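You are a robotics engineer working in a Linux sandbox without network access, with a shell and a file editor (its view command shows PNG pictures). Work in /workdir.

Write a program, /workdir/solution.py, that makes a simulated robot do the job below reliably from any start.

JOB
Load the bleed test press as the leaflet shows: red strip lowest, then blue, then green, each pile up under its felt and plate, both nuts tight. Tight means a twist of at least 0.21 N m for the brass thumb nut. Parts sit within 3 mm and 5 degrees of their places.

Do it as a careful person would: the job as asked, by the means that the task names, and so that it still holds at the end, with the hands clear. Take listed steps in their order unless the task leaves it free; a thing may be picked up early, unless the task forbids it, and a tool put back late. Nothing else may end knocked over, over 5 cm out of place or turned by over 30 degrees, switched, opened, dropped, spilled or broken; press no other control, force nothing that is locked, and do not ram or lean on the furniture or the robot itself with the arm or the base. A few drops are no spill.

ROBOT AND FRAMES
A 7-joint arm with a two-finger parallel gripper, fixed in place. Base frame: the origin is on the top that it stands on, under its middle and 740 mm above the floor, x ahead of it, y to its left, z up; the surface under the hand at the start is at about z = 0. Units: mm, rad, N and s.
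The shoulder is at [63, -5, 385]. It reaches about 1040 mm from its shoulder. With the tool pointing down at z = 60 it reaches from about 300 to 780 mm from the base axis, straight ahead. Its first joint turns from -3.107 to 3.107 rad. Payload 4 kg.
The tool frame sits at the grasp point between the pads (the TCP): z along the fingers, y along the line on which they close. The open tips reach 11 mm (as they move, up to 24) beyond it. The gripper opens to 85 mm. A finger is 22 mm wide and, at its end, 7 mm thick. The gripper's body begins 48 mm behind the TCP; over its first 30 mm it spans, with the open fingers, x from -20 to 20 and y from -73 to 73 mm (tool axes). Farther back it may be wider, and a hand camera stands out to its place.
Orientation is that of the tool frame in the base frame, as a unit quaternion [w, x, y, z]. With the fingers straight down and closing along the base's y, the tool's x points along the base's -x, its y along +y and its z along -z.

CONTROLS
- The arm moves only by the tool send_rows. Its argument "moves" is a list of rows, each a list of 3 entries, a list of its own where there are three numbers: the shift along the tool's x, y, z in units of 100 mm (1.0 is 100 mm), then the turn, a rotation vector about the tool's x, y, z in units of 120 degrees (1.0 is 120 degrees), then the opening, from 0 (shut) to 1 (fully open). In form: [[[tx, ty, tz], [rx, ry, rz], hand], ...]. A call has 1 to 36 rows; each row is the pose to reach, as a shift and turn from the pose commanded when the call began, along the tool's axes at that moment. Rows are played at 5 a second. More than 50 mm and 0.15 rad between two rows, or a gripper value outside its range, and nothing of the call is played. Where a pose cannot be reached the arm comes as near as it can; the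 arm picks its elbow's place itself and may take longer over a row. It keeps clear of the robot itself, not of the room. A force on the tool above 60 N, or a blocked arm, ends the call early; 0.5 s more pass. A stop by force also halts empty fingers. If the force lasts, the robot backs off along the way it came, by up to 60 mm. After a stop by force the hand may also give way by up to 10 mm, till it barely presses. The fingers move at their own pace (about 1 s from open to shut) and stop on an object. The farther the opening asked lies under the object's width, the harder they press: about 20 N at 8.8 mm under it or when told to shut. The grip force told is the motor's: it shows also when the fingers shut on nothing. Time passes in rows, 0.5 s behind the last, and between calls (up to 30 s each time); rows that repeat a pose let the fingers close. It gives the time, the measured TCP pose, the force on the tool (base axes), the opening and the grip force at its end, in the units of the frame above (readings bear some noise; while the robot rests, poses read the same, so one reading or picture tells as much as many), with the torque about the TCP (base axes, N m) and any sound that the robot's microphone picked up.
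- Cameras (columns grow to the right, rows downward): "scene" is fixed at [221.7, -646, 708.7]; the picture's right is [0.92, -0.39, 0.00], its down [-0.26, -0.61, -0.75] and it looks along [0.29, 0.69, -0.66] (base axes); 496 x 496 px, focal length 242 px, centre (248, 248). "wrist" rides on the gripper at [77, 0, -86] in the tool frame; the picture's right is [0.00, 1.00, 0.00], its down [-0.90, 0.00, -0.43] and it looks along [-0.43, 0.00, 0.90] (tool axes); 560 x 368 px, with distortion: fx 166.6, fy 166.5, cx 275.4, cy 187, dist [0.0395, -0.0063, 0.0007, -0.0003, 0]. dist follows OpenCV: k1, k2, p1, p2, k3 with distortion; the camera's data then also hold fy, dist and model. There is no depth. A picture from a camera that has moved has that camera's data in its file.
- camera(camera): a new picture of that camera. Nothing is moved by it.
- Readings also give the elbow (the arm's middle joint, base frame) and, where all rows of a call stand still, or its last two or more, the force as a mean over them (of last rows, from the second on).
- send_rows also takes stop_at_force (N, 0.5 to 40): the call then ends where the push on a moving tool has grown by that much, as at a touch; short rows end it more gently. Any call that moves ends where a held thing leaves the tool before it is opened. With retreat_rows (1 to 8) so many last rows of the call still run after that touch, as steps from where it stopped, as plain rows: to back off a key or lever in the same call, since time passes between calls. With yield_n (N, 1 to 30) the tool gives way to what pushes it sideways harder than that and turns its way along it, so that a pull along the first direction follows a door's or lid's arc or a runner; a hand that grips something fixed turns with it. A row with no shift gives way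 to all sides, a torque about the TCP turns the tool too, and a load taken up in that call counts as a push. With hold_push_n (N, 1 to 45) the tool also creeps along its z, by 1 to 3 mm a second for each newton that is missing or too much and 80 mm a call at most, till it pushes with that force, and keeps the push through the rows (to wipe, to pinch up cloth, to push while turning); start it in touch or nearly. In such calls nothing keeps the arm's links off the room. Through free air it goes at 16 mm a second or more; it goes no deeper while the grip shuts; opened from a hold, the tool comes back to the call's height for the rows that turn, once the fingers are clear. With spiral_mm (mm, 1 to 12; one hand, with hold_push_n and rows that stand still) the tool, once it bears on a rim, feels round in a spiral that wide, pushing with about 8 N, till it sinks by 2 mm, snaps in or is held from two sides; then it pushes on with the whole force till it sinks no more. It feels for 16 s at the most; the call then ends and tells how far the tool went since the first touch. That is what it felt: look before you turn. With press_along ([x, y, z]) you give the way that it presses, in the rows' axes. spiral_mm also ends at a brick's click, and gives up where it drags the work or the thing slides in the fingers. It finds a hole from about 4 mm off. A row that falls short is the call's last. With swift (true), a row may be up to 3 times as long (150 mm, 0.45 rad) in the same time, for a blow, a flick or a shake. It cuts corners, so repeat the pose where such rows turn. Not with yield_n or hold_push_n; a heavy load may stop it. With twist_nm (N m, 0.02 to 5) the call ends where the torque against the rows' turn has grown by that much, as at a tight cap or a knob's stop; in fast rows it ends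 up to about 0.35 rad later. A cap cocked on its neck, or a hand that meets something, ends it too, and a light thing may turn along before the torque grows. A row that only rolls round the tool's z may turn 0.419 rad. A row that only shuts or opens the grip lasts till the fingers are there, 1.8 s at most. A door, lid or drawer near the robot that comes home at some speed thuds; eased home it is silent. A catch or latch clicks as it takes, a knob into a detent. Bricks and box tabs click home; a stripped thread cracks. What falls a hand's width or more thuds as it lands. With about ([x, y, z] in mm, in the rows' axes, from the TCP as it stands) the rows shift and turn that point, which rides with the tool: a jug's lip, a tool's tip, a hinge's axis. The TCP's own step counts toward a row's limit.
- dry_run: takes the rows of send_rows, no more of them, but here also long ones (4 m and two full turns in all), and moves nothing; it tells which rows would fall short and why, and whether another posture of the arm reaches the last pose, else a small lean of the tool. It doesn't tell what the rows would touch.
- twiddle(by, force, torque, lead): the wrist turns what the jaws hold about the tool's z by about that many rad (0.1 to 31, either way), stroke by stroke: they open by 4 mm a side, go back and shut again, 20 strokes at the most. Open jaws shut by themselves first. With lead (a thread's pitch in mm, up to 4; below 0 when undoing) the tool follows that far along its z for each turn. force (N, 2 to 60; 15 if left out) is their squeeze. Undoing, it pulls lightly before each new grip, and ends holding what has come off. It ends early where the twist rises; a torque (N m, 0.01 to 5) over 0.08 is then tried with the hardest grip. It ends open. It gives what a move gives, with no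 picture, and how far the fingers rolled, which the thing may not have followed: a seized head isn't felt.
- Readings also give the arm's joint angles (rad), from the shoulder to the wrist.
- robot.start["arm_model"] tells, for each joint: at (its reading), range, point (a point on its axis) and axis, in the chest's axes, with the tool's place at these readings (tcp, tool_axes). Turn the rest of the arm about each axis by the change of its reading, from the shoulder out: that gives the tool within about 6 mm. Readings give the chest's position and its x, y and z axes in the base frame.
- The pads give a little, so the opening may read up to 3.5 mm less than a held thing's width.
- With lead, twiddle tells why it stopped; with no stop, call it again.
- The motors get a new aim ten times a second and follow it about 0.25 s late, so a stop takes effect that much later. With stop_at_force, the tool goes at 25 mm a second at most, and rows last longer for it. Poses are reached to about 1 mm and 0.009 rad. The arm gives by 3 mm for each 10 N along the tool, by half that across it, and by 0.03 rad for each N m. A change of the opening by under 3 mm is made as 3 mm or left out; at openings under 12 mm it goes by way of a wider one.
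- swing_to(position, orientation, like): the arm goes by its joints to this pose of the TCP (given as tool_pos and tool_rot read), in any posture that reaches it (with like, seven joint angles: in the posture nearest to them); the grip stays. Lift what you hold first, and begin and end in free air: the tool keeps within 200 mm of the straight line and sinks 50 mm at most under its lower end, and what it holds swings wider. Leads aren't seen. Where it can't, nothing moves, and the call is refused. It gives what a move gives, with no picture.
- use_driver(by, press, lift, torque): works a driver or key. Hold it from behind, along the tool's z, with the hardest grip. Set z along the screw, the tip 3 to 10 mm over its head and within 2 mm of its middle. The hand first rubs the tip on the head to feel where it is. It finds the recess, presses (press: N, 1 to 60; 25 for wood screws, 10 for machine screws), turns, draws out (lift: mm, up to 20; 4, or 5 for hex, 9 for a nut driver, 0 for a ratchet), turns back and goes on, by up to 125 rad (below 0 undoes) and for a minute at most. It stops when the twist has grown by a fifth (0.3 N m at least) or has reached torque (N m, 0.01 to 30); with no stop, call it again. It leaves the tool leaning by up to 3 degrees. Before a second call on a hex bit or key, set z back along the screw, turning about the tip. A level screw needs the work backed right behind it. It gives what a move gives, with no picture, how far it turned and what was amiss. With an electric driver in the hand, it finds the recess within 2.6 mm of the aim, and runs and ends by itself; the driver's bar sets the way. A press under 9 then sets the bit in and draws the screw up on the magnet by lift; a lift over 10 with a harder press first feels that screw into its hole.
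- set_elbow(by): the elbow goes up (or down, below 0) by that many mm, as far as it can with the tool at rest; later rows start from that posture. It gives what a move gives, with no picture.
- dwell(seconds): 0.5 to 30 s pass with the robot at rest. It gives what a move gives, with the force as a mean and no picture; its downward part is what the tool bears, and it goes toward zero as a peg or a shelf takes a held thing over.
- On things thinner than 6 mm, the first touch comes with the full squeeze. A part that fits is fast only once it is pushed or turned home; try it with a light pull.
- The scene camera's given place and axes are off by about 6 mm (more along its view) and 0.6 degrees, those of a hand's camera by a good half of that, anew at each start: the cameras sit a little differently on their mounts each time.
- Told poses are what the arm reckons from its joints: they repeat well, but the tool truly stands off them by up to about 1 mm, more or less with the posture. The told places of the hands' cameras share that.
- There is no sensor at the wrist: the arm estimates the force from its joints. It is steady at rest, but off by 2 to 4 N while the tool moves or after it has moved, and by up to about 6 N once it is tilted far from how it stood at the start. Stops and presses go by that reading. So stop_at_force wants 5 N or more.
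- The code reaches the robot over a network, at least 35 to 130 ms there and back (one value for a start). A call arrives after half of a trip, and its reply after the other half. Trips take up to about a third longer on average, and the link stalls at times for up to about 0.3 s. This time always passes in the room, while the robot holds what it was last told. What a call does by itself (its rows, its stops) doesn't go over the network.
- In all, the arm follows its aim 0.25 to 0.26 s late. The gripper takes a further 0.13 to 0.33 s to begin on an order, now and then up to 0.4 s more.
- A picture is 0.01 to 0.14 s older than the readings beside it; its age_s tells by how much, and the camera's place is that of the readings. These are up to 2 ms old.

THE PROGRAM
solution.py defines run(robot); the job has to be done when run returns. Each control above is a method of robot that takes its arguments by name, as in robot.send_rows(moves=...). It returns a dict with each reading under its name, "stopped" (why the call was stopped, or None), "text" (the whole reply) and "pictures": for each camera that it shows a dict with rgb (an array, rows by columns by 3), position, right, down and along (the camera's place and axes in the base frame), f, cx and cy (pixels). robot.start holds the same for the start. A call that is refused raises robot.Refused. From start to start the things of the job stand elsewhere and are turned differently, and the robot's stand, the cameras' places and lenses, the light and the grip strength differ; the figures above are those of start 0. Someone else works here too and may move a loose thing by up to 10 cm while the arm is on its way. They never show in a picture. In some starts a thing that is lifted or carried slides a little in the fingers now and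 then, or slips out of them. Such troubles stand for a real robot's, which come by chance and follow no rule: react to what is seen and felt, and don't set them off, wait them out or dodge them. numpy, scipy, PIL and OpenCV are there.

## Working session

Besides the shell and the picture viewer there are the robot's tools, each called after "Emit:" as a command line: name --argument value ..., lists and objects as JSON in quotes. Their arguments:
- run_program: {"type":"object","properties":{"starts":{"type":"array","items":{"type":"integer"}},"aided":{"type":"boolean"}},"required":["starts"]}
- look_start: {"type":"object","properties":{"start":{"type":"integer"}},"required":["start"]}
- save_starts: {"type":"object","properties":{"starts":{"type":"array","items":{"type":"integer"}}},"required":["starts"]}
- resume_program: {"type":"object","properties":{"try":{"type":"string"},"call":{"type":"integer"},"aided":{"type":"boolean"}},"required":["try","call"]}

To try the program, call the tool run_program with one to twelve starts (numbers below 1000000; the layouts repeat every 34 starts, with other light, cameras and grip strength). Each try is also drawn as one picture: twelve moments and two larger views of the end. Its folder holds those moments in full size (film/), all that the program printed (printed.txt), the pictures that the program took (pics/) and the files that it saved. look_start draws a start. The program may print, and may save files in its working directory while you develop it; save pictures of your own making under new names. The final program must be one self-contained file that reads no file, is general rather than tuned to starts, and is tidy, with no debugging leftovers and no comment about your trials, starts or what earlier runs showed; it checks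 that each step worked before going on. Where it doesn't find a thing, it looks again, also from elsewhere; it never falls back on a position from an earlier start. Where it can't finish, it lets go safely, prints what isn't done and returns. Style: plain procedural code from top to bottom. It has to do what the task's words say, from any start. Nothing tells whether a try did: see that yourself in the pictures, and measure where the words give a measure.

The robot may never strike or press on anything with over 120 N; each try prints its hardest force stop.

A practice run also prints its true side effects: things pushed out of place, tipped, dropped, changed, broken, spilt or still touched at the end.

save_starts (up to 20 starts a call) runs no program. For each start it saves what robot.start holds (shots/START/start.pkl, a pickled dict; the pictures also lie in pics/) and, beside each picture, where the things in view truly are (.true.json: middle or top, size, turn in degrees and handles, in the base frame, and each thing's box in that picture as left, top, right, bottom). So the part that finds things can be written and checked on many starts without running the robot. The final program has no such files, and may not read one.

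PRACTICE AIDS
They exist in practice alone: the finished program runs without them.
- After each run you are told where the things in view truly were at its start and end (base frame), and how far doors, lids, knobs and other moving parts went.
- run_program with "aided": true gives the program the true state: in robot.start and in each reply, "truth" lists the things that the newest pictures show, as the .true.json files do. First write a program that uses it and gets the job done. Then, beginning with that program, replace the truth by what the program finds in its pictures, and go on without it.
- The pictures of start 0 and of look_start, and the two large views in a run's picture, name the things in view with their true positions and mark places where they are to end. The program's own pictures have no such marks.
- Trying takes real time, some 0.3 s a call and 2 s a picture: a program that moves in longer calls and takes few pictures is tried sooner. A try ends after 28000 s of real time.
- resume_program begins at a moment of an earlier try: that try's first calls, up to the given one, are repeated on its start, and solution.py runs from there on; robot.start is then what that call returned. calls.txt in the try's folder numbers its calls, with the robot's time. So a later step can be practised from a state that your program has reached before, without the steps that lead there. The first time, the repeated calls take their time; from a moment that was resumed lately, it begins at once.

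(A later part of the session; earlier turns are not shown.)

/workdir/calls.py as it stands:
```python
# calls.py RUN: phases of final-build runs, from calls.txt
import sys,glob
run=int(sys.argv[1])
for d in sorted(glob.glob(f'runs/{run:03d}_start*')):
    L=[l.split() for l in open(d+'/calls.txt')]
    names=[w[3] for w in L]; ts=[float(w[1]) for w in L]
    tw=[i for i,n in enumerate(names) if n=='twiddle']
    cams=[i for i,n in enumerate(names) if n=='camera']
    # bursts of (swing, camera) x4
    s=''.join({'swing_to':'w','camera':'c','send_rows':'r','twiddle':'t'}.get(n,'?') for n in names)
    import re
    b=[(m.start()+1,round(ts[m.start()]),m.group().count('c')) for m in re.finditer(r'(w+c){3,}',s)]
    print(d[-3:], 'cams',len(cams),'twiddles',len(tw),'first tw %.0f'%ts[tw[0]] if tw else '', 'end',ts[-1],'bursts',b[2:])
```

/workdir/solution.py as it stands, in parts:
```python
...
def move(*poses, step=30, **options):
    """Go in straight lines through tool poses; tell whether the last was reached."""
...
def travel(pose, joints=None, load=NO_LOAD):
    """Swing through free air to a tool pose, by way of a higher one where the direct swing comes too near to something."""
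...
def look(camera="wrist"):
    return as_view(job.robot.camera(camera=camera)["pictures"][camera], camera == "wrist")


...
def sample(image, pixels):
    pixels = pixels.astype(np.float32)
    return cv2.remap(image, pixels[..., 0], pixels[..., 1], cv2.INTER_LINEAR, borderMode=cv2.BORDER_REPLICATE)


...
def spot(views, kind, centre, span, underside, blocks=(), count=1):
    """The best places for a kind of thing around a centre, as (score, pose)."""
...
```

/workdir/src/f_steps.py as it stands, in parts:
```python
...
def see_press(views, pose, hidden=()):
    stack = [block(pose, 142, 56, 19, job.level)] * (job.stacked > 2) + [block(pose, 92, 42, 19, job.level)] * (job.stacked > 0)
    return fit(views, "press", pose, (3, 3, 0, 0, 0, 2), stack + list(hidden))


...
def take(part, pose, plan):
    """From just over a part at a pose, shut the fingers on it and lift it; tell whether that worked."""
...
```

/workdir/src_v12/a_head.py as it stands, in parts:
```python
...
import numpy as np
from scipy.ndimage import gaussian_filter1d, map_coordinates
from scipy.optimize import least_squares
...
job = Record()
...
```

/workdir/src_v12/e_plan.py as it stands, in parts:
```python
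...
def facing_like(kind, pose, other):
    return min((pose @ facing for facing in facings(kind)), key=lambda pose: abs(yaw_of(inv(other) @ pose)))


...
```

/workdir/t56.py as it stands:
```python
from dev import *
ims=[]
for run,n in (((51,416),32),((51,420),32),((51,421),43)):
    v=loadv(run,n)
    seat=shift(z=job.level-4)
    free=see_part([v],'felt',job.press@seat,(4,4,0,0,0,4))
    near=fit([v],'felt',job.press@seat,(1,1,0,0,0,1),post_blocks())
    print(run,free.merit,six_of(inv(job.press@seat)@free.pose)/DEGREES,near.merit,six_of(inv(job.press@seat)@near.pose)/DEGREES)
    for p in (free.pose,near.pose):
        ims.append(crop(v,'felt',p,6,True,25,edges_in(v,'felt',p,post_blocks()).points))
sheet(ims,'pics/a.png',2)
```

```bash
cd /workdir && sed -i 's/from scipy.ndimage import gaussian_filter1d, map_coordinates/from scipy.ndimage import gaussian_filter1d/' src/a_head.py && ./build.sh final && cp solution.py before_wrap.py && awk 'length>128 {print FILENAME":"FNR": "$0}' src/[a-y]_*.py
```

```text
1432 solution.py
src/a_head.py:46: DRAWINGS = [(-161, 48, 50, 50), (-80, 45, 48, 44), (20, 52, 72, 64), (141, 50, 110, 60)] + [(79 * k, 131, 52, 40) for k in range(-2, 3)]
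src/d_tfit.py:59:     profile = np.mean([sample(edges.view.rgb, normal + k * (across[:, ::-1] * [1, -1])[:, None]) for k in (-1.5, -0.5, 0.5, 1.5)], 0)
src/d_tfit.py:109:     sides, on_rim, coloured = (np.concatenate([getattr(edges, name) for edges in outlines]) for name in ("sides", "on_rim", "coloured"))
src/d_tfit.py:112:     colour = min([1.0] + [1.5 * coloured[group].mean() for group in ((sides == k) & on_rim for k in range(4)) if group.sum() > 3])
src/d_tfit.py:133:         scatter = random.normal(size=(800, 25)) @ (best - best.mean(0)) / 8 + random.normal(size=(800, 6)) * spread * DEGREES * (blur - 0.7) / 3
src/d_tfit.py:161:     x, y, z = least_squares(lambda point: np.ravel([project(view, point[None])[0] for view in views] - pixels), head, loss="cauchy").x
src/e_plan.py:5:     """A part's pose for the jaws. One that slopes so far that a finger would strand beside it is taken level, at its lower edge."""
src/e_plan.py:13:     """A grasp as deep as the part's bed allows: one that lies on another part is taken by its own sides, deeper after a miss."""
src/e_plan.py:118:     faults += sum(np.maximum(ways @ way / np.linalg.norm(way), 0) / 2 for start, way in job.drags if apart(start, part.pose) < 8)
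src/f_steps.py:23:     return [look() for point in points if any(travel(upright(point + part * (job.centre - point), 300)) for part in (0, 0.25, 0.5))]
src/f_steps.py:116:         fits = [see_press(views, facing_like("press", pose, job.press)) for _, pose in spot(views, "press", job.centre, 160, 0, (), 3)]
src/f_steps.py:335:             if travel(plan.path[0], plan.joints) and move(*plan.path[1:3]) and take(nut, lying @ turn(z=aslant) @ plan.facing, plan):
src/f_steps.py:342:     """Take an overturned strip by one end, or the bar by its raised edge, and stand it so far over that it falls the right way up."""
src/f_steps.py:493:     """The tool's pose around the nut on a post, in the press's frame. A stroke from there keeps the fingers clear of the bar's rib."""
```

```bash
cd /workdir && python3 - <<'E'
def sub(p,pairs):
    s=open(p).read()
    for a,b in pairs:
        assert s.count(a)==1,a
        s=s.replace(a,b)
    open(p,'w').write(s)
sub('src/a_head.py',[("(141, 50, 110, 60)] + [(79 * k, 131, 52, 40) for k in range(-2, 3)]","(141, 50, 110, 60)]\nDRAWINGS += [(79 * k, 131, 52, 40) for k in range(-2, 3)]")])
sub('src/d_tfit.py',[
("    profile = np.mean([sample(edges.view.rgb, normal + k * (across[:, ::-1] * [1, -1])[:, None]) for k in (-1.5, -0.5, 0.5, 1.5)], 0)",
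 "    along = (across[:, ::-1] * [1, -1])[:, None]\n    profile = np.mean([sample(edges.view.rgb, normal + k * along) for k in (-1.5, -0.5, 0.5, 1.5)], 0)"),
("for edges in outlines]) for name in (\"sides\", \"on_rim\", \"coloured\"))","for edges in outlines])\n                               for name in (\"sides\", \"on_rim\", \"coloured\"))"),
("    colour = min([1.0] + [1.5 * coloured[group].mean() for group in ((sides == k) & on_rim for k in range(4)) if group.sum() > 3])",
 "    groups = [(sides == k) & on_rim for k in range(4)]\n    colour = min([1.0] + [1.5 * coloured[group].mean() for group in groups if group.sum() > 3])"),
("(best - best.mean(0)) / 8 + random.normal(","(best - best.mean(0)) / 8\n        scatter += random.normal("),
("for view in views] - pixels), head, loss=\"cauchy\").x","for view in views] - pixels),\n                            head, loss=\"cauchy\").x")])
sub('src/e_plan.py',[
('''"""A part's pose for the jaws. One that slopes so far that a finger would strand beside it is taken level, at its lower edge."""''',
 '''"""A part's pose for the jaws.

    One that slopes so far that a finger would strand beside it is taken level, at its lower edge.
    """'''),
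('''"""A grasp as deep as the part's bed allows: one that lies on another part is taken by its own sides, deeper after a miss."""''',
 '''"""A grasp as deep as the part's bed allows.

    A part that lies on another is taken by its own sides, and deeper after a miss.
    """'''),
("/ 2 for start, way in job.drags if","/ 2\n                  for start, way in job.drags if")])
sub('src/f_steps.py',[
("    return [look() for point in points if any(travel(","    return [look() for point in points\n            if any(travel("),
('''        fits = [see_press(views, facing_like("press", pose, job.press)) for _, pose in spot(views, "press", job.centre, 160, 0, (), 3)]''',
 '''        spots = spot(views, "press", job.centre, 160, 0, (), 3)
        fits = [see_press(views, facing_like("press", pose, job.press)) for _, pose in spots]'''),
("            if travel(plan.path[0], plan.joints) and move(*plan.path[1:3]) and take(nut, lying",
 "            near = travel(plan.path[0], plan.joints) and move(*plan.path[1:3])\n            if near and take(nut, lying"),
('''"""Take an overturned strip by one end, or the bar by its raised edge, and stand it so far over that it falls the right way up."""''',
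 '''"""Take an overturned strip by one end, or the bar by its raised edge, and tilt it till it falls the right way up."""'''),
('''"""The tool's pose around the nut on a post, in the press's frame. A stroke from there keeps the fingers clear of the bar's rib."""''',
 '''"""The tool's pose around the nut on a post, in the press's frame.

    A stroke from there keeps the fingers clear of the bar's rib.
    """''')])
E
./build.sh final; diff before_wrap.py solution.py | grep '^[<>]' | cut -c1-140; python3 t56.py; rm -rf src_v13; cp -r src src_v13; cp solution.py final_v13.py
```

```text
1451 solution.py
< DRAWINGS = [(-161, 48, 50, 50), (-80, 45, 48, 44), (20, 52, 72, 64), (141, 50, 110, 60)] + [(79 * k, 131, 52, 40) for k in range(-2, 3)]
> DRAWINGS = [(-161, 48, 50, 50), (-80, 45, 48, 44), (20, 52, 72, 64), (141, 50, 110, 60)]
> DRAWINGS += [(79 * k, 131, 52, 40) for k in range(-2, 3)]
<     profile = np.mean([sample(edges.view.rgb, normal + k * (across[:, ::-1] * [1, -1])[:, None]) for k in (-1.5, -0.5, 0.5, 1.5)], 0)
>     along = (across[:, ::-1] * [1, -1])[:, None]
>     profile = np.mean([sample(edges.view.rgb, normal + k * along) for k in (-1.5, -0.5, 0.5, 1.5)], 0)
<     sides, on_rim, coloured = (np.concatenate([getattr(edges, name) for edges in outlines]) for name in ("sides", "on_rim", "coloured"))
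>     sides, on_rim, coloured = (np.concatenate([getattr(edges, name) for edges in outlines])
>                                for name in ("sides", "on_rim", "coloured"))
<     colour = min([1.0] + [1.5 * coloured[group].mean() for group in ((sides == k) & on_rim for k in range(4)) if group.sum() > 3])
>     groups = [(sides == k) & on_rim for k in range(4)]
>     colour = min([1.0] + [1.5 * coloured[group].mean() for group in groups if group.sum() > 3])
<         scatter = random.normal(size=(800, 25)) @ (best - best.mean(0)) / 8 + random.normal(size=(800, 6)) * spread * DEGREES * (blur - 0.
>         scatter = random.normal(size=(800, 25)) @ (best - best.mean(0)) / 8
>         scatter += random.normal(size=(800, 6)) * spread * DEGREES * (blur - 0.7) / 3
<     x, y, z = least_squares(lambda point: np.ravel([project(view, point[None])[0] for view in views] - pixels), head, loss="cauchy").x
>     x, y, z = least_squares(lambda point: np.ravel([project(view, point[None])[0] for view in views] - pixels),
>                             head, loss="cauchy").x
<     """A part's pose for the jaws. One that slopes so far that a finger would strand beside it is taken level, at its lower edge."""
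>     """A part's pose for the jaws.
> 
>     One that slopes so far that a finger would strand beside it is taken level, at its lower edge.
>     """
<     """A grasp as deep as the part's bed allows: one that lies on another part is taken by its own sides, deeper after a miss."""
>     """A grasp as deep as the part's bed allows.
> 
>     A part that lies on another is taken by its own sides, and deeper after a miss.
>     """
<     faults += sum(np.maximum(ways @ way / np.linalg.norm(way), 0) / 2 for start, way in job.drags if apart(start, part.pose) < 8)
>     faults += sum(np.maximum(ways @ way / np.linalg.norm(way), 0) / 2
>                   for start, way in job.drags if apart(start, part.pose) < 8)
<     return [look() for point in points if any(travel(upright(point + part * (job.centre - point), 300)) for part in (0, 0.25, 0.5))]
>     return [look() for point in points
>             if any(travel(upright(point + part * (job.centre - point), 300)) for part in (0, 0.25, 0.5))]
<         fits = [see_press(views, facing_like("press", pose, job.press)) for _, pose in spot(views, "press", job.centre, 160, 0, (), 3)]
>         spots = spot(views, "press", job.centre, 160, 0, (), 3)
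>         fits = [see_press(views, facing_like("press", pose, job.press)) for _, pose in spots]
<             if travel(plan.path[0], plan.joints) and move(*plan.path[1:3]) and take(nut, lying @ turn(z=aslant) @ plan.facing, plan):
>             near = travel(plan.path[0], plan.joints) and move(*plan.path[1:3])
>             if near and take(nut, lying @ turn(z=aslant) @ plan.facing, plan):
<     """Take an overturned strip by one end, or the bar by its raised edge, and stand it so far over that it falls the right way up."""
>     """Take an overturned strip by one end, or the bar by its raised edge, and tilt it till it falls the right way up."""
<     """The tool's pose around the nut on a post, in the press's frame. A stroke from there keeps the fingers clear of the bar's rib."""
>     """The tool's pose around the nut on a post, in the press's frame.
> 
>     A stroke from there keeps the fingers clear of the bar's rib.
>     """
(51, 416) 0.75 [ 8.85 -0.82  0.    0.    0.   -0.02] 0.875 [ 1.61 -0.75  0.    0.    0.   -0.19]
(51, 420) 0.6 [-8.15  0.77  0.    0.    0.    0.73] 0.875 [-0.49  0.56  0.    0.    0.   -0.21]
(51, 421) 0.75 [ 8.82 -0.5   0.    0.    0.    0.26] 0.9285714285714286 [ 0.47 -0.34  0.    0.    0.   -0.21]
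```

Emit:
run_program --starts '[5012,5013,5014,5015,5016,5017,5018,5019,5020,5021,5022,5023]'

```text
start 5012: the program ran to its end; ended at 1047 s after 593 calls; force stops 0; side effects: none; picture: runs/053_start5012/film.png
truly, at the start (base frame, mm): red carpet strip middle [595.0, 223.0, 23.0], turned 2.0 degrees; white felt pad middle [723.0, 150.0, 19.0], turned 2.0 degrees; clear press plate middle [189.0, 122.0, 20.0], turned 6.0 degrees; blue carpet strip middle [592.0, 301.0, 23.0], turned 2.0 degrees; white felt pad middle [719.0, 228.0, 19.0], turned 2.0 degrees; clear press plate middle [179.0, 211.0, 20.0], turned 6.0 degrees; green carpet strip middle [599.0, 145.0, 23.0], turned 2.0 degrees; white felt pad middle [716.0, 306.0, 19.0], turned 2.0 degrees; clear press plate middle [169.0, 300.0, 20.0], turned 6.0 degrees; blue pressure bar middle [550.0, -11.0, 13.0], turned -150.0 degrees; brass thumb nut middle [344.0, -19.0, 8.0], turned -3.0 degrees; brass thumb nut middle [408.0, 39.0, 8.0], turned -8.0 degrees; leaflet middle [354.0, 458.0, 133.0], turned 0.0 degrees; plate board middle [179.0, 211.0, 9.0], turned 6.0 degrees; bleed test press middle [430.0, 200.0, 55.0], turned 0.0 degrees
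truly, at the end (base frame, mm): red carpet strip middle [429.0, 200.0, 23.0], turned 0.0 degrees; white felt pad middle [431.0, 200.0, 31.0], turned 0.0 degrees; clear press plate middle [430.0, 200.0, 75.0], turned 0.0 degrees; blue carpet strip middle [430.0, 200.0, 43.0], turned 0.0 degrees; white felt pad middle [429.0, 200.0, 51.0], turned 0.0 degrees; clear press plate middle [429.0, 200.0, 55.0], turned 0.0 degrees; green carpet strip middle [430.0, 200.0, 63.0], turned 0.0 degrees; clear press plate middle [429.0, 200.0, 35.0], turned -1.0 degrees; blue pressure bar middle [431.0, 200.0, 91.0], turned 179.0 degrees; brass thumb nut middle [372.0, 200.0, 95.0], turned -85.0 degrees; brass thumb nut middle [488.0, 200.0, 95.0], turned -69.0 degrees; bleed test press middle [430.0, 200.0, 55.0], turned 0.0 degrees; leaflet middle [354.0, 458.0, 133.0], turned 0.0 degrees; plate board middle [179.0, 211.0, 9.0], turned 6.0 degrees; specimen board middle [657.0, 225.0, 9.0], turned 2.0 degrees
The press is loaded and both nuts are tight.

start 5013: the program ran to its end; ended at 1063 s after 604 calls; force stops 0; side effects: none; picture: runs/053_start5013/film.png
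truly, at the start (base frame, mm): red carpet strip middle [547.0, 105.0, 23.0], turned -6.0 degrees; white felt pad middle [663.0, 15.0, 19.0], turned -6.0 degrees; clear press plate middle [189.0, 75.0, 20.0], turned -5.0 degrees; blue carpet strip middle [555.0, 183.0, 23.0], turned -6.0 degrees; white felt pad middle [671.0, 93.0, 19.0], turned -6.0 degrees; clear press plate middle [197.0, 165.0, 20.0], turned -5.0 degrees; green carpet strip middle [540.0, 27.0, 23.0], turned -6.0 degrees; white felt pad middle [679.0, 170.0, 19.0], turned -6.0 degrees; clear press plate middle [205.0, 254.0, 20.0], turned -5.0 degrees; blue pressure bar middle [371.0, 331.0, 13.0], turned -3.0 degrees; brass thumb nut middle [391.0, 46.0, 8.0], turned 25.0 degrees; brass thumb nut middle [408.0, 116.0, 8.0], turned -19.0 degrees; bleed test press middle [380.0, 200.0, 55.0], turned 0.0 degrees; plate board middle [197.0, 165.0, 9.0], turned -5.0 degrees; leaflet middle [466.0, 494.0, 133.0], turned -7.0 degrees; specimen board middle [609.0, 99.0, 9.0], turned -6.0 degrees
truly, at the end (base frame, mm): red carpet strip middle [380.0, 200.0, 23.0], turned 0.0 degrees; white felt pad middle [380.0, 200.0, 31.0], turned 0.0 degrees; clear press plate middle [379.0, 201.0, 75.0], turned 0.0 degrees; blue carpet strip middle [380.0, 200.0, 43.0], turned 0.0 degrees; white felt pad middle [378.0, 200.0, 51.0], turned 0.0 degrees; clear press plate middle [379.0, 200.0, 55.0], turned 0.0 degrees; green carpet strip middle [380.0, 200.0, 63.0], turned 0.0 degrees; white felt pad middle [381.0, 200.0, 71.0], turned 0.0 degrees; clear press plate middle [379.0, 200.0, 35.0], turned 0.0 degrees; blue pressure bar middle [380.0, 200.0, 90.0], turned 0.0 degrees; brass thumb nut middle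 [437.0, 200.0, 95.0], turned -54.0 degrees; brass thumb nut middle [321.0, 200.0, 95.0], turned -45.0 degrees; bleed test press middle [379.0, 200.0, 55.0], turned 0.0 degrees; plate board middle [197.0, 165.0, 9.0], turned -5.0 degrees; leaflet middle [466.0, 494.0, 133.0], turned -7.0 degrees; specimen board middle [609.0, 99.0, 9.0], turned -6.0 degrees
The press is loaded and both nuts are tight.

start 5014: the program ran to its end; ended at 1052 s after 593 calls; force stops 0; side effects: none; picture: runs/053_start5014/film.png
truly, at the start (base frame, mm): red carpet strip middle [643.0, 238.0, 23.0], turned 0.0 degrees; white felt pad middle [766.0, 160.0, 19.0], turned 0.0 degrees; clear press plate middle [196.0, 93.0, 20.0], turned 2.0 degrees; blue carpet strip middle [643.0, 316.0, 23.0], turned 0.0 degrees; white felt pad middle [767.0, 238.0, 19.0], turned 0.0 degrees; clear press plate middle [192.0, 183.0, 20.0], turned 2.0 degrees; green carpet strip middle [642.0, 160.0, 23.0], turned 0.0 degrees; white felt pad middle [767.0, 316.0, 19.0], turned 0.0 degrees; clear press plate middle [189.0, 273.0, 20.0], turned 2.0 degrees; blue pressure bar middle [475.0, 303.0, 13.0], turned -3.0 degrees; brass thumb nut middle [435.0, 83.0, 8.0], turned -112.0 degrees; brass thumb nut middle [496.0, 37.0, 8.0], turned -166.0 degrees; strip holder middle [628.0, -360.0, 33.0], turned -90.0 degrees; strip holder middle [686.0, -360.0, 33.0], turned -90.0 degrees; blue fade strip middle [628.0, -465.0, 56.0], turned -90.0 degrees; strip holder middle [744.0, -360.0, 33.0], turned -90.0 degrees
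truly, at the end (base frame, mm): clear press plate middle [429.0, 200.0, 75.0], turned 0.0 degrees; white felt pad middle [430.0, 200.0, 51.0], turned 0.0 degrees; clear press plate middle [429.0, 200.0, 55.0], turned 0.0 degrees; green carpet strip middle [430.0, 200.0, 63.0], turned 0.0 degrees; clear press plate middle [429.0, 200.0, 35.0], turned 1.0 degrees; blue pressure bar middle [429.0, 200.0, 91.0], turned 1.0 degrees; brass thumb nut middle [372.0, 200.0, 95.0], turned 176.0 degrees; brass thumb nut middle [488.0, 200.0, 96.0], turned 142.0 degrees; bleed test press middle [430.0, 200.0, 55.0], turned 0.0 degrees; plate board middle [192.0, 183.0, 9.0], turned 2.0 degrees; leaflet middle [325.0, 482.0, 133.0], turned -8.0 degrees; specimen board middle [705.0, 238.0, 9.0], turned 0.0 degrees
The press is loaded and both nuts are tight.

start 5015: the program ran to its end; ended at 1101 s after 609 calls; force stops 0; side effects: none; picture: runs/053_start5015/film.png
truly, at the start (base frame, mm): red carpet strip middle [652.0, 221.0, 23.0], turned -5.0 degrees; white felt pad middle [769.0, 133.0, 19.0], turned -5.0 degrees; clear press plate middle [242.0, 120.0, 20.0], turned 23.0 degrees; blue carpet strip middle [659.0, 299.0, 23.0], turned -5.0 degrees; white felt pad middle [775.0, 210.0, 19.0], turned -5.0 degrees; clear press plate middle [207.0, 204.0, 20.0], turned 23.0 degrees; green carpet strip middle [645.0, 143.0, 23.0], turned -5.0 degrees; white felt pad middle [782.0, 288.0, 19.0], turned -5.0 degrees; clear press plate middle [173.0, 287.0, 20.0], turned 23.0 degrees; blue pressure bar middle [459.0, 301.0, 13.0], turned 170.0 degrees; brass thumb nut middle [485.0, 113.0, 8.0], turned 164.0 degrees; brass thumb nut middle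 [343.0, -7.0, 8.0], turned 88.0 degrees; bleed test press middle [430.0, 200.0, 55.0], turned 0.0 degrees; leaflet middle [408.0, 460.0, 133.0], turned 2.0 degrees; specimen board middle [714.0, 216.0, 9.0], turned -5.0 degrees
truly, at the end (base frame, mm): white felt pad middle [430.0, 200.0, 31.0], turned 1.0 degrees; clear press plate middle [429.0, 200.0, 75.0], turned 0.0 degrees; clear press plate middle [430.0, 200.0, 55.0], turned 0.0 degrees; green carpet strip middle [430.0, 200.0, 63.0], turned 0.0 degrees; clear press plate middle [430.0, 200.0, 35.0], turned 0.0 degrees; blue pressure bar middle [430.0, 200.0, 91.0], turned -180.0 degrees; brass thumb nut middle [372.0, 200.0, 96.0], turned 165.0 degrees; brass thumb nut middle [488.0, 200.0, 95.0], turned 4.0 degrees; bleed test press middle [430.0, 200.0, 55.0], turned 0.0 degrees; plate board middle [207.0, 204.0, 9.0], turned 23.0 degrees; leaflet middle [408.0, 460.0, 133.0], turned 2.0 degrees; specimen board middle [714.0, 216.0, 9.0], turned -5.0 degrees
The press is loaded and both nuts are tight.

start 5016: the program ran to its end; ended at 1205 s after 647 calls; force stops 0; side effects: none; picture: runs/053_start5016/film.png
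truly, at the start (base frame, mm): red carpet strip middle [575.0, 324.0, 23.0], turned 27.0 degrees; white felt pad middle [721.0, 310.0, 19.0], turned 27.0 degrees; clear press plate middle [383.0, -88.0, 20.0], turned 38.0 degrees; blue carpet strip middle [540.0, 394.0, 23.0], turned 27.0 degrees; white felt pad middle [686.0, 380.0, 19.0], turned 27.0 degrees; clear press plate middle [327.0, -18.0, 20.0], turned 38.0 degrees; green carpet strip middle [610.0, 254.0, 23.0], turned 27.0 degrees; white felt pad middle [650.0, 449.0, 19.0], turned 27.0 degrees; clear press plate middle [272.0, 53.0, 20.0], turned 38.0 degrees; blue pressure bar middle [362.0, 253.0, 13.0], turned -120.0 degrees; brass thumb nut middle [565.0, -22.0, 8.0], turned -73.0 degrees; bleed test press middle [445.0, 163.0, 55.0], turned 45.0 degrees; plate board middle [327.0, -18.0, 9.0], turned 38.0 degrees
truly, at the end (base frame, mm): clear press plate middle [446.0, 162.0, 35.0], turned 45.0 degrees; blue carpet strip middle [446.0, 161.0, 43.0], turned 45.0 degrees; clear press plate middle [446.0, 162.0, 55.0], turned 45.0 degrees; green carpet strip middle [445.0, 161.0, 63.0], turned 44.0 degrees; clear press plate middle [445.0, 162.0, 75.0], turned 45.0 degrees; blue pressure bar middle [445.0, 162.0, 91.0], turned -135.0 degrees; brass thumb nut middle [404.0, 121.0, 95.0], turned 89.0 degrees; brass thumb nut middle [487.0, 203.0, 95.0], turned -96.0 degrees; bleed test press middle [446.0, 162.0, 55.0], turned 45.0 degrees; plate board middle [327.0, -18.0, 9.0], turned 38.0 degrees; leaflet middle [279.0, 447.0, 133.0], turned 44.0 degrees; specimen board middle [630.0, 352.0, 9.0], turned 27.0 degrees
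The press is loaded and both nuts are tight.

start 5017: the program ran to its end; ended at 1184 s after 672 calls; force stops 0; side effects: none; picture: runs/053_start5017/film.png
truly, at the start (base frame, mm): red carpet strip middle [605.0, 259.0, 23.0], turned 12.0 degrees; white felt pad middle [742.0, 209.0, 19.0], turned 12.0 degrees; clear press plate middle [222.0, 129.0, 20.0], turned 7.0 degrees; blue carpet strip middle [588.0, 336.0, 23.0], turned 12.0 degrees; white felt pad middle [726.0, 286.0, 19.0], turned 12.0 degrees; clear press plate middle [211.0, 218.0, 20.0], turned 7.0 degrees; green carpet strip middle [621.0, 183.0, 23.0], turned 12.0 degrees; white felt pad middle [709.0, 362.0, 19.0], turned 12.0 degrees; clear press plate middle [199.0, 308.0, 20.0], turned 7.0 degrees; blue pressure bar middle [381.0, 376.0, 13.0], turned 18.0 degrees; brass thumb nut middle [494.0, 126.0, 8.0], turned -48.0 degrees; brass thumb nut middle [343.0, 67.0, 8.0], turned 148.0 degrees; bleed test press middle [430.0, 250.0, 55.0], turned 0.0 degrees; specimen board middle [665.0, 273.0, 9.0], turned 12.0 degrees; plate board middle [211.0, 218.0, 9.0], turned 7.0 degrees; leaflet middle [442.0, 569.0, 133.0], turned 0.0 degrees
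truly, at the end (base frame, mm): red carpet strip middle [430.0, 249.0, 23.0], turned 1.0 degrees; clear press plate middle [430.0, 249.0, 75.0], turned 0.0 degrees; clear press plate middle [429.0, 249.0, 55.0], turned 1.0 degrees; clear press plate middle [429.0, 249.0, 35.0], turned 0.0 degrees; blue pressure bar middle [431.0, 250.0, 90.0], turned 0.0 degrees; brass thumb nut middle [372.0, 249.0, 95.0], turned -158.0 degrees; brass thumb nut middle [488.0, 250.0, 95.0], turned 75.0 degrees; bleed test press middle [430.0, 249.0, 55.0], turned 0.0 degrees; plate board middle [211.0, 218.0, 9.0], turned 7.0 degrees; leaflet middle [442.0, 569.0, 133.0], turned 0.0 degrees; specimen board middle [665.0, 273.0, 9.0], turned 12.0 degrees
The press is loaded and both nuts are tight.

start 5018: the program ran to its end; ended at 1286 s after 683 calls; force stops 0; side effects: none; picture: runs/053_start5018/film.png
truly, at the start (base frame, mm): red carpet strip middle [132.0, -642.0, 23.0], turned -114.0 degrees; white felt pad middle [11.0, -724.0, 19.0], turned -114.0 degrees; clear press plate middle [32.0, -250.0, 20.0], turned -86.0 degrees; blue carpet strip middle [204.0, -674.0, 23.0], turned -114.0 degrees; white felt pad middle [82.0, -756.0, 19.0], turned -114.0 degrees; clear press plate middle [122.0, -244.0, 20.0], turned -86.0 degrees; green carpet strip middle [61.0, -610.0, 23.0], turned -114.0 degrees; white felt pad middle [153.0, -787.0, 19.0], turned -114.0 degrees; clear press plate middle [212.0, -238.0, 20.0], turned -86.0 degrees; blue pressure bar middle [322.0, -452.0, 13.0], turned -75.0 degrees; brass thumb nut middle [103.0, -407.0, 8.0], turned -165.0 degrees; brass thumb nut middle [10.0, -487.0, 8.0], turned -175.0 degrees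; leaflet middle [502.0, -464.0, 133.0], turned -94.0 degrees
truly, at the end (base frame, mm): clear press plate middle [200.0, -429.0, 75.0], turned -90.0 degrees; blue carpet strip middle [200.0, -430.0, 43.0], turned -89.0 degrees; clear press plate middle [200.0, -429.0, 55.0], turned -90.0 degrees; clear press plate middle [201.0, -430.0, 35.0], turned -90.0 degrees; blue pressure bar middle [200.0, -429.0, 90.0], turned -90.0 degrees; brass thumb nut middle [200.0, -488.0, 95.0], turned -175.0 degrees; brass thumb nut middle [200.0, -372.0, 95.0], turned 109.0 degrees; bleed test press middle [200.0, -430.0, 55.0], turned -90.0 degrees; specimen board middle [107.0, -699.0, 9.0], turned -114.0 degrees; leaflet middle [502.0, -464.0, 133.0], turned -94.0 degrees; plate board middle [122.0, -244.0, 9.0], turned -86.0 degrees
The press is loaded and both nuts are tight.

start 5019: the program ran to its end; ended at 1068 s after 592 calls; force stops 0; side effects: none; picture: runs/053_start5019/film.png
truly, at the start (base frame, mm): red carpet strip middle [592.0, 131.0, 23.0], turned -6.0 degrees; white felt pad middle [707.0, 40.0, 19.0], turned -6.0 degrees; clear press plate middle [194.0, 88.0, 20.0], turned -7.0 degrees; blue carpet strip middle [601.0, 209.0, 23.0], turned -6.0 degrees; white felt pad middle [715.0, 117.0, 19.0], turned -6.0 degrees; clear press plate middle [205.0, 177.0, 20.0], turned -7.0 degrees; green carpet strip middle [583.0, 54.0, 23.0], turned -6.0 degrees; white felt pad middle [724.0, 195.0, 19.0], turned -6.0 degrees; clear press plate middle [216.0, 267.0, 20.0], turned -7.0 degrees; blue pressure bar middle [436.0, 252.0, 13.0], turned -19.0 degrees; brass thumb nut middle [388.0, 21.0, 8.0], turned 118.0 degrees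; brass thumb nut middle [335.0, -25.0, 8.0], turned -177.0 degrees; strip holder middle [578.0, -410.0, 33.0], turned -90.0 degrees; strip holder middle [636.0, -410.0, 33.0], turned -90.0 degrees; strip holder middle [694.0, -410.0, 33.0], turned -90.0 degrees; specimen board middle [654.0, 124.0, 9.0], turned -6.0 degrees
truly, at the end (base frame, mm): red carpet strip middle [380.0, 151.0, 23.0], turned 0.0 degrees; clear press plate middle [379.0, 151.0, 75.0], turned 0.0 degrees; blue carpet strip middle [381.0, 150.0, 43.0], turned 0.0 degrees; white felt pad middle [380.0, 150.0, 51.0], turned 0.0 degrees; clear press plate middle [380.0, 151.0, 55.0], turned -180.0 degrees; green carpet strip middle [380.0, 150.0, 63.0], turned 0.0 degrees; clear press plate middle [380.0, 151.0, 35.0], turned 0.0 degrees; blue pressure bar middle [380.0, 150.0, 91.0], turned 0.0 degrees; brass thumb nut middle [438.0, 150.0, 95.0], turned 37.0 degrees; brass thumb nut middle [322.0, 150.0, 96.0], turned 142.0 degrees; bleed test press middle [380.0, 150.0, 55.0], turned 0.0 degrees; plate board middle [205.0, 177.0, 9.0], turned -7.0 degrees; leaflet middle [277.0, 436.0, 133.0], turned 0.0 degrees; specimen board middle [654.0, 124.0, 9.0], turned -6.0 degrees
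The press is loaded and both nuts are tight.

start 5020: the program ran to its end; ended at 1485 s after 730 calls; force stops 0; side effects: none; picture: runs/053_start5020/film.png
truly, at the start (base frame, mm): red carpet strip middle [640.0, 244.0, 23.0], turned 26.0 degrees; white felt pad middle [785.0, 229.0, 19.0], turned 26.0 degrees; clear press plate middle [183.0, 198.0, 20.0], turned 2.0 degrees; blue carpet strip middle [605.0, 314.0, 23.0], turned 26.0 degrees; white felt pad middle [751.0, 299.0, 19.0], turned 26.0 degrees; clear press plate middle [181.0, 288.0, 20.0], turned 2.0 degrees; green carpet strip middle [674.0, 174.0, 23.0], turned 26.0 degrees; white felt pad middle [717.0, 369.0, 19.0], turned 26.0 degrees; clear press plate middle [178.0, 378.0, 20.0], turned 2.0 degrees; blue pressure bar middle [383.0, 351.0, 13.0], turned -13.0 degrees; brass thumb nut middle [333.0, 67.0, 8.0], turned 133.0 degrees; brass thumb nut middle [305.0, 225.0, 8.0], turned 174.0 degrees; leaflet middle [442.0, 541.0, 133.0], turned 2.0 degrees; plate board middle [181.0, 288.0, 9.0], turned 2.0 degrees; bleed test press middle [430.0, 250.0, 55.0], turned 0.0 degrees
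truly, at the end (base frame, mm): red carpet strip middle [429.0, 250.0, 23.0], turned 0.0 degrees; clear press plate middle [430.0, 250.0, 75.0], turned 0.0 degrees; blue carpet strip middle [429.0, 250.0, 43.0], turned 0.0 degrees; clear press plate middle [429.0, 250.0, 35.0], turned 0.0 degrees; green carpet strip middle [429.0, 249.0, 63.0], turned 0.0 degrees; clear press plate middle [429.0, 249.0, 55.0], turned 0.0 degrees; blue pressure bar middle [430.0, 251.0, 91.0], turned 0.0 degrees; brass thumb nut middle [488.0, 250.0, 95.0], turned 53.0 degrees; brass thumb nut middle [372.0, 250.0, 95.0], turned 145.0 degrees; bleed test press middle [430.0, 250.0, 55.0], turned 0.0 degrees; plate board middle [181.0, 288.0, 9.0], turned 2.0 degrees; leaflet middle [442.0, 541.0, 133.0], turned 2.0 degrees; specimen board middle [695.0, 271.0, 9.0], turned 26.0 degrees
The press is loaded and both nuts are tight.

start 5021: the program ran to its end; ended at 1093 s after 605 calls; force stops 0; side effects: none; picture: runs/053_start5021/film.png
truly, at the start (base frame, mm): red carpet strip middle [593.0, 212.0, 23.0], turned -2.0 degrees; white felt pad middle [715.0, 130.0, 19.0], turned -2.0 degrees; clear press plate middle [221.0, 40.0, 20.0], turned 10.0 degrees; blue carpet strip middle [596.0, 290.0, 23.0], turned -2.0 degrees; white felt pad middle [717.0, 208.0, 19.0], turned -2.0 degrees; clear press plate middle [206.0, 128.0, 20.0], turned 10.0 degrees; green carpet strip middle [591.0, 134.0, 23.0], turned -2.0 degrees; white felt pad middle [720.0, 286.0, 19.0], turned -2.0 degrees; clear press plate middle [190.0, 217.0, 20.0], turned 10.0 degrees; blue pressure bar middle [295.0, 299.0, 13.0], turned -4.0 degrees; brass thumb nut middle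 [420.0, -7.0, 8.0], turned 127.0 degrees; brass thumb nut middle [500.0, 1.0, 8.0], turned 107.0 degrees; leaflet middle [413.0, 485.0, 133.0], turned -4.0 degrees; bleed test press middle [430.0, 200.0, 55.0], turned 0.0 degrees; plate board middle [206.0, 128.0, 9.0], turned 10.0 degrees
truly, at the end (base frame, mm): red carpet strip middle [429.0, 199.0, 23.0], turned 0.0 degrees; clear press plate middle [430.0, 200.0, 75.0], turned 0.0 degrees; blue carpet strip middle [431.0, 200.0, 43.0], turned 0.0 degrees; clear press plate middle [429.0, 200.0, 55.0], turned 0.0 degrees; green carpet strip middle [430.0, 200.0, 63.0], turned 0.0 degrees; clear press plate middle [429.0, 200.0, 35.0], turned 0.0 degrees; blue pressure bar middle [430.0, 200.0, 91.0], turned 0.0 degrees; brass thumb nut middle [372.0, 199.0, 96.0], turned 75.0 degrees; brass thumb nut middle [488.0, 200.0, 95.0], turned 37.0 degrees; bleed test press middle [430.0, 200.0, 55.0], turned 0.0 degrees; plate board middle [206.0, 128.0, 9.0], turned 10.0 degrees; leaflet middle [413.0, 485.0, 133.0], turned -4.0 degrees; specimen board middle [655.0, 210.0, 9.0], turned -2.0 degrees
The press is loaded and both nuts are tight.

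start 5022: the program ran to its end; ended at 1031 s after 590 calls; force stops 0; side effects: none; picture: runs/053_start5022/film.png
truly, at the start (base frame, mm): red carpet strip middle [522.0, 334.0, 23.0], turned 36.0 degrees; white felt pad middle [668.0, 343.0, 19.0], turned 36.0 degrees; clear press plate middle [350.0, -95.0, 20.0], turned 41.0 degrees; blue carpet strip middle [476.0, 397.0, 23.0], turned 36.0 degrees; white felt pad middle [622.0, 406.0, 19.0], turned 36.0 degrees; clear press plate middle [291.0, -27.0, 20.0], turned 41.0 degrees; green carpet strip middle [567.0, 271.0, 23.0], turned 36.0 degrees; white felt pad middle [577.0, 470.0, 19.0], turned 36.0 degrees; clear press plate middle [232.0, 41.0, 20.0], turned 41.0 degrees; blue pressure bar middle [335.0, 237.0, 13.0], turned -145.0 degrees; brass thumb nut middle [458.0, -37.0, 8.0], turned 108.0 degrees; brass thumb nut middle [384.0, 52.0, 8.0], turned 124.0 degrees; bleed test press middle [445.0, 163.0, 55.0], turned 45.0 degrees; specimen board middle [572.0, 370.0, 9.0], turned 36.0 degrees; plate board middle [291.0, -27.0, 9.0], turned 41.0 degrees; leaflet middle [258.0, 415.0, 133.0], turned 44.0 degrees
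truly, at the end (base frame, mm): clear press plate middle [446.0, 162.0, 35.0], turned 45.0 degrees; blue carpet strip middle [445.0, 163.0, 43.0], turned 45.0 degrees; clear press plate middle [445.0, 162.0, 55.0], turned 45.0 degrees; green carpet strip middle [445.0, 162.0, 63.0], turned 45.0 degrees; clear press plate middle [445.0, 162.0, 75.0], turned 45.0 degrees; blue pressure bar middle [446.0, 162.0, 91.0], turned -135.0 degrees; brass thumb nut middle [486.0, 203.0, 96.0], turned 94.0 degrees; brass thumb nut middle [404.0, 122.0, 96.0], turned 83.0 degrees; bleed test press middle [445.0, 162.0, 55.0], turned 45.0 degrees; plate board middle [291.0, -27.0, 9.0], turned 41.0 degrees; leaflet middle [258.0, 415.0, 133.0], turned 44.0 degrees; specimen board middle [572.0, 370.0, 9.0], turned 36.0 degrees
The press is loaded and both nuts are tight.

start 5023: the program ran to its end; ended at 1177 s after 670 calls; force stops 0; side effects: none; picture: runs/053_start5023/film.png
truly, at the start (base frame, mm): red carpet strip middle [595.0, 239.0, 23.0], turned 6.0 degrees; white felt pad middle [727.0, 175.0, 19.0], turned 6.0 degrees; clear press plate middle [238.0, 70.0, 20.0], turned 11.0 degrees; blue carpet strip middle [587.0, 316.0, 23.0], turned 6.0 degrees; white felt pad middle [719.0, 252.0, 19.0], turned 6.0 degrees; clear press plate middle [221.0, 158.0, 20.0], turned 11.0 degrees; green carpet strip middle [604.0, 161.0, 23.0], turned 6.0 degrees; white felt pad middle [710.0, 330.0, 19.0], turned 6.0 degrees; clear press plate middle [204.0, 247.0, 20.0], turned 11.0 degrees; blue pressure bar middle [409.0, 294.0, 13.0], turned -176.0 degrees; brass thumb nut middle [386.0, 359.0, 8.0], turned 135.0 degrees; brass thumb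 nut middle [725.0, 67.0, 8.0], turned -109.0 degrees; bleed test press middle [430.0, 200.0, 55.0], turned 0.0 degrees; specimen board middle [657.0, 245.0, 9.0], turned 6.0 degrees; plate board middle [221.0, 158.0, 9.0], turned 11.0 degrees
truly, at the end (base frame, mm): clear press plate middle [430.0, 200.0, 75.0], turned 0.0 degrees; blue carpet strip middle [430.0, 199.0, 43.0], turned 0.0 degrees; clear press plate middle [430.0, 199.0, 55.0], turned 0.0 degrees; clear press plate middle [430.0, 199.0, 35.0], turned 1.0 degrees; blue pressure bar middle [430.0, 200.0, 90.0], turned -180.0 degrees; brass thumb nut middle [372.0, 199.0, 95.0], turned 24.0 degrees; brass thumb nut middle [488.0, 199.0, 95.0], turned 174.0 degrees; bleed test press middle [430.0, 199.0, 55.0], turned 0.0 degrees; plate board middle [221.0, 158.0, 9.0], turned 11.0 degrees; leaflet middle [408.0, 500.0, 133.0], turned 1.0 degrees; specimen board middle [657.0, 245.0, 9.0], turned 6.0 degrees
The press is loaded and both nuts are tight.
```

```bash
cd /workdir && cmp solution.py final_v13.py && echo same && python3 calls.py 53; ls runs | grep '^053'
```

```text
same
012 cams 63 twiddles 12 first tw 847 end 1046.8 bursts []
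013 cams 63 twiddles 13 first tw 851 end 1063.3 bursts []
014 cams 63 twiddles 12 first tw 850 end 1052.1 bursts []
015 cams 63 twiddles 13 first tw 880 end 1101.3 bursts []
016 cams 71 twiddles 12 first tw 993 end 1205.1 bursts [(237, 399, 4)]
017 cams 73 twiddles 13 first tw 955 end 1183.7 bursts [(333, 490, 8)]
018 cams 93 twiddles 13 first tw 1066 end 1286.3 bursts [(207, 357, 8), (233, 417, 8), (337, 590, 8)]
019 cams 63 twiddles 13 first tw 850 end 1067.8 bursts []
020 cams 79 twiddles 31 first tw 947 end 1485.2 bursts [(154, 275, 8)]
021 cams 63 twiddles 14 first tw 858 end 1092.6 bursts []
022 cams 63 twiddles 12 first tw 831 end 1031.0 bursts []
023 cams 63 twiddles 13 first tw 952 end 1176.6 bursts []
053_start5012
053_start5013
053_start5014
053_start5015
053_start5016
053_start5017
053_start5018
053_start5019
053_start5020
053_start5021
053_start5022
053_start5023
```

```bash
cd /workdir && cat calls.py; ls runs/053_start5016 runs/053_start5016/film; for s in 5016 5017 5018 5020 5023; do echo == $s; cat runs/053_start$s/printed.txt; done; sed -n 200,260p runs/053_start5016/calls.txt | cut -c1-220
```

```text
# calls.py RUN: phases of final-build runs, from calls.txt
import sys,glob
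run=int(sys.argv[1])
for d in sorted(glob.glob(f'runs/{run:03d}_start*')):
    L=[l.split() for l in open(d+'/calls.txt')]
    names=[w[3] for w in L]; ts=[float(w[1]) for w in L]
    tw=[i for i,n in enumerate(names) if n=='twiddle']
    cams=[i for i,n in enumerate(names) if n=='camera']
    # bursts of (swing, camera) x4
    s=''.join({'swing_to':'w','camera':'c','send_rows':'r','twiddle':'t'}.get(n,'?') for n in names)
    import re
    b=[(m.start()+1,round(ts[m.start()]),m.group().count('c')) for m in re.finditer(r'(w+c){3,}',s)]
    print(d[-3:], 'cams',len(cams),'twiddles',len(tw),'first tw %.0f'%ts[tw[0]] if tw else '', 'end',ts[-1],'bursts',b[2:])
runs/053_start5016:
calls.txt
film
film.png
pics
printed.txt
solution.py

runs/053_start5016/film:
00_0s.png
01_41s.png
02_97s.png
03_139s.png
04_196s.png
05_274s.png
06_430s.png
07_591s.png
08_768s.png
09_899s.png
10_1057s.png
11_1205s.png
== 5016
The press is loaded and both nuts are tight.
== 5017
The press is loaded and both nuts are tight.
== 5018
The press is loaded and both nuts are tight.
== 5020
The press is loaded and both nuts are tight.
== 5023
The press is loaded and both nuts are tight.
200 339.4 s send_rows
201 342.1 s send_rows
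202 345.2 s send_rows
203 346.1 s send_rows
204 347.9 s send_rows
205 350.0 s send_rows
206 352.5 s send_rows
207 353.7 s send_rows
208 355.4 s send_rows
209 357.2 s swing_to
210 359.2 s swing_to
211 359.3 s camera
212 360.5 s swing_to
213 362.0 s send_rows
214 362.2 s camera
215 363.2 s send_rows
216 366.4 s send_rows
217 367.2 s send_rows
218 369.1 s send_rows
219 371.2 s send_rows
220 373.8 s swing_to
221 373.9 s camera
222 375.7 s send_rows
223 376.8 s send_rows
224 377.6 s send_rows
225 378.5 s send_rows
226 379.4 s send_rows
227 380.2 s send_rows
228 383.1 s send_rows
229 384.0 s send_rows
230 386.1 s send_rows
231 387.9 s send_rows
232 389.2 s send_rows
233 389.4 s camera
234 390.4 s send_rows
235 391.2 s send_rows
236 393.1 s send_rows
237 399.1 s swing_to
238 399.3 s camera
239 404.2 s swing_to
240 404.4 s camera
241 409.6 s swing_to
242 409.8 s camera
243 414.8 s swing_to
244 415.0 s camera
245 421.8 s send_rows
246 430.1 s swing_to
247 430.2 s camera
248 431.3 s swing_to
249 432.7 s send_rows
250 432.8 s camera
251 433.8 s send_rows
252 437.1 s send_rows
253 438.0 s send_rows
254 439.9 s send_rows
255 441.6 s send_rows
256 443.9 s swing_to
257 444.1 s camera
258 445.8 s send_rows
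259 446.8 s send_rows
260 447.7 s send_rows
```

```bash
cd /workdir && grep -n "^def \|^[A-Z_]* = " solution.py | head -200
```

```text
19:STRIP = dict(size=(90, 40, 11), width=40, tip=-1.5, rest=RAILS, holes=(), rim=(88, 38.5, 10.3), foot=0.5)
20:KINDS = {
32:STACK = ["red strip", "felt", "plate", "blue strip", "felt", "plate", "green strip", "felt", "plate", "bar"]
36:NUT_RESTS = {0: 11.0, 41: 12.9, 90: 14.0, 180: 5.0}
38:NUT_FROM_HEAD = ((7, (0, 6), 0.7), (14, (6, 16), 0.7), (14, (16,), 1), (3.8, (16,), 0.2))
39:NUT_FROM_COLLAR = ((14, (6, 16), 0.7), (14, (6,), 1), (7, (0, 6), 0.5), (7, (0,), 1), (4.8, (0,), 0.2))
40:STROKE = 1.59  # the hand's roll in one stroke on a nut
42:TWISTS = ((0.26, 12), (0.33, 1), (0.26, 10))
44:LEAFLET_LEAN = np.radians(25)
46:DRAWINGS = [(-161, 48, 50, 50), (-80, 45, 48, 44), (20, 52, 72, 64), (141, 50, 110, 60)]
48:PRESS_MARK = (94.6, 44.2, 18)  # the rectangle drawn on the press
49:FINGER = (9.8, -9.5, 42.3, 50.4, 9.4)  # an open finger's front, rear, inner and outer side and tip
50:DEGREES = np.array([1, 1, 1] + [np.pi / 180] * 3)
57:def shift(x=0.0, y=0.0, z=0.0):
63:def turn(x=0.0, y=0.0, z=0.0):
69:def nudge(sixes):
77:def six_of(pose):
81:def carry(pose, points):
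85:def yaw_of(pose):
89:def wrap(angle, period=2 * np.pi):
93:def apart(a, b):
97:def distance(a, b):
102:DOWN = turn(x=np.pi)
103:HALF_TURN = turn(z=np.pi)
104:PILE_DOWN = shift(z=STRIP["size"][2]) @ DOWN
105:FLANGE = shift(0, -22, 5) @ turn(x=-np.pi / 2)
107:TOPPLING = {"backing": shift(44, 0, 46.3) @ turn(y=np.radians(-105)), "flange": shift(0, 26, 3.5) @ turn(x=np.radians(40))}
108:NO_LOAD = np.zeros((0, 4))
113:def read_arm_model(start):
124:def forward(joints):
139:def inverse(poses, joints=None):
167:def tip_reach(opening):
172:def hand_balls(opening):
183:def load_balls(kind, grasp):
190:def block(pose, length, width, low, high):
194:def fixed_blocks():
204:def post_blocks():
208:def press_blocks():
217:def part_block(kind, pose, margin=0.0):
222:def bed_blocks(part):
229:def loose_blocks(height, but=None):
235:def gaps(centres, radii, blocks):
245:def clearance(joints, balls, blocks):
253:def rate_paths(paths, *pairs):
275:def note(reply):
284:def play(sixes, **options):
289:def set_jaws(opening):
294:def move(*poses, step=30, **options):
307:def feel_to(pose, step, force):
321:def settle(pose, within=0.3):
330:def rise(height=TRAVEL_Z + 25):
335:def travel(pose, joints=None, load=NO_LOAD):
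368:def seat_of(picture):
374:def as_view(picture, on_hand):
389:def look(camera="wrist"):
393:def camera_pose(view):
397:def project(view, points):
407:def in_sight(view, points, blocks=()):
425:def sample(image, pixels):
430:def ramp(value, low, high):
434:def likeness(kind, rgb):
457:def from_above(views, kind, centre, span, height, blocks):
475:def match(maps, kind, yaw):
497:def spot(views, kind, centre, span, underside, blocks=(), count=1):
517:def line(start, end, count, margin=0.08):
522:def rectangle(length, width, z):
527:def circle(x, z, radius, count, sense=1):
532:def finger_outline():
540:def outline(kind, camera):
554:def edges_in(view, kind, pose, blocks):
567:def seek_edges(edges, pose, reach):
587:def misfit(edges, pose):
592:def fit(views, kind, pose, slack, blocks=(), reaches=(3, 2, 1.5), fingers=None):
632:def best_outline(views, kind, pose, spread, blocks=()):
655:def match_nut(view, pose):
672:def fit_nut(views, head):
683:def find_leaflet(views):
713:def as_taken(part):
724:def grasp_on(part, lean, along):
734:def centred(grasp):
740:def tip_height(kind, grasp):
746:def facings(kind):
752:def facing_like(kind, pose, other):
756:def pick_path(pose, grasp, sidestep):
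763:def away_from_leaflet():
768:def place_path(pose, grasp):
774:def plan_place(kind, seat, grasp):
782:def plan_pick(part, grasp, as_it_faces=False):
798:def plan_tip(pose, tilt, by, as_it_faces=True):
809:def plan_free_spot(part, tilt=0):
819:def plan_drag(part):
851:def plan_move(part, seat):
869:def upright(point, height, swivel=0.0):
875:def look_round(point, height):
884:def look_about():
893:def find_work_area(views):
901:def seat_camera(views):
912:def find_press():
938:def overlaps(pose, other, kind):
944:def take_stock(views):
959:def see_press(views, pose, hidden=()):
964:def follow_press(view, hidden=()):
972:def survey_press():
990:def see_part(views, kind, pose, spread):
996:def is_known(kind, pose):
1007:def search_nut(views, point):
1025:def search_near(views, kind, point):
1044:def search_widely(kind):
1058:def find_again(part, views):
1065:def at_seat(kind, pose, seat, within=2.1):
1072:def see_top(views, within):
1086:def locate(part, spread, least=0.3):
1098:def holding(part):
1104:def pick_up(part, seat):
1125:def take(part, pose, plan):
1147:def measure_hold(view, part):
1159:def set_down(part, plan):
1171:def let_go():
1183:def drag_free(part):
1194:def tip_up(nut):
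1210:def turn_over(part):
1233:def work_down(part, place, height, step, aside):
1251:def lower_onto_posts(part, place):
1262:def lower_between_posts(part, place):
1272:def put_in(part, seat):
1305:def lies_right(part, seat):
1313:def choose(kind, seat):
1323:def hides_top(part):
1328:def bring(part, seat):
1354:def stack(part):
1361:def nut_hold(x):
1370:def roll(angle, lead=0.0, wait=0):
1376:def grip_nut(x):
1396:def run_down(x):
1405:def tighten(x, twist):
1418:def fasten_nuts():
1435:def run(robot):
```

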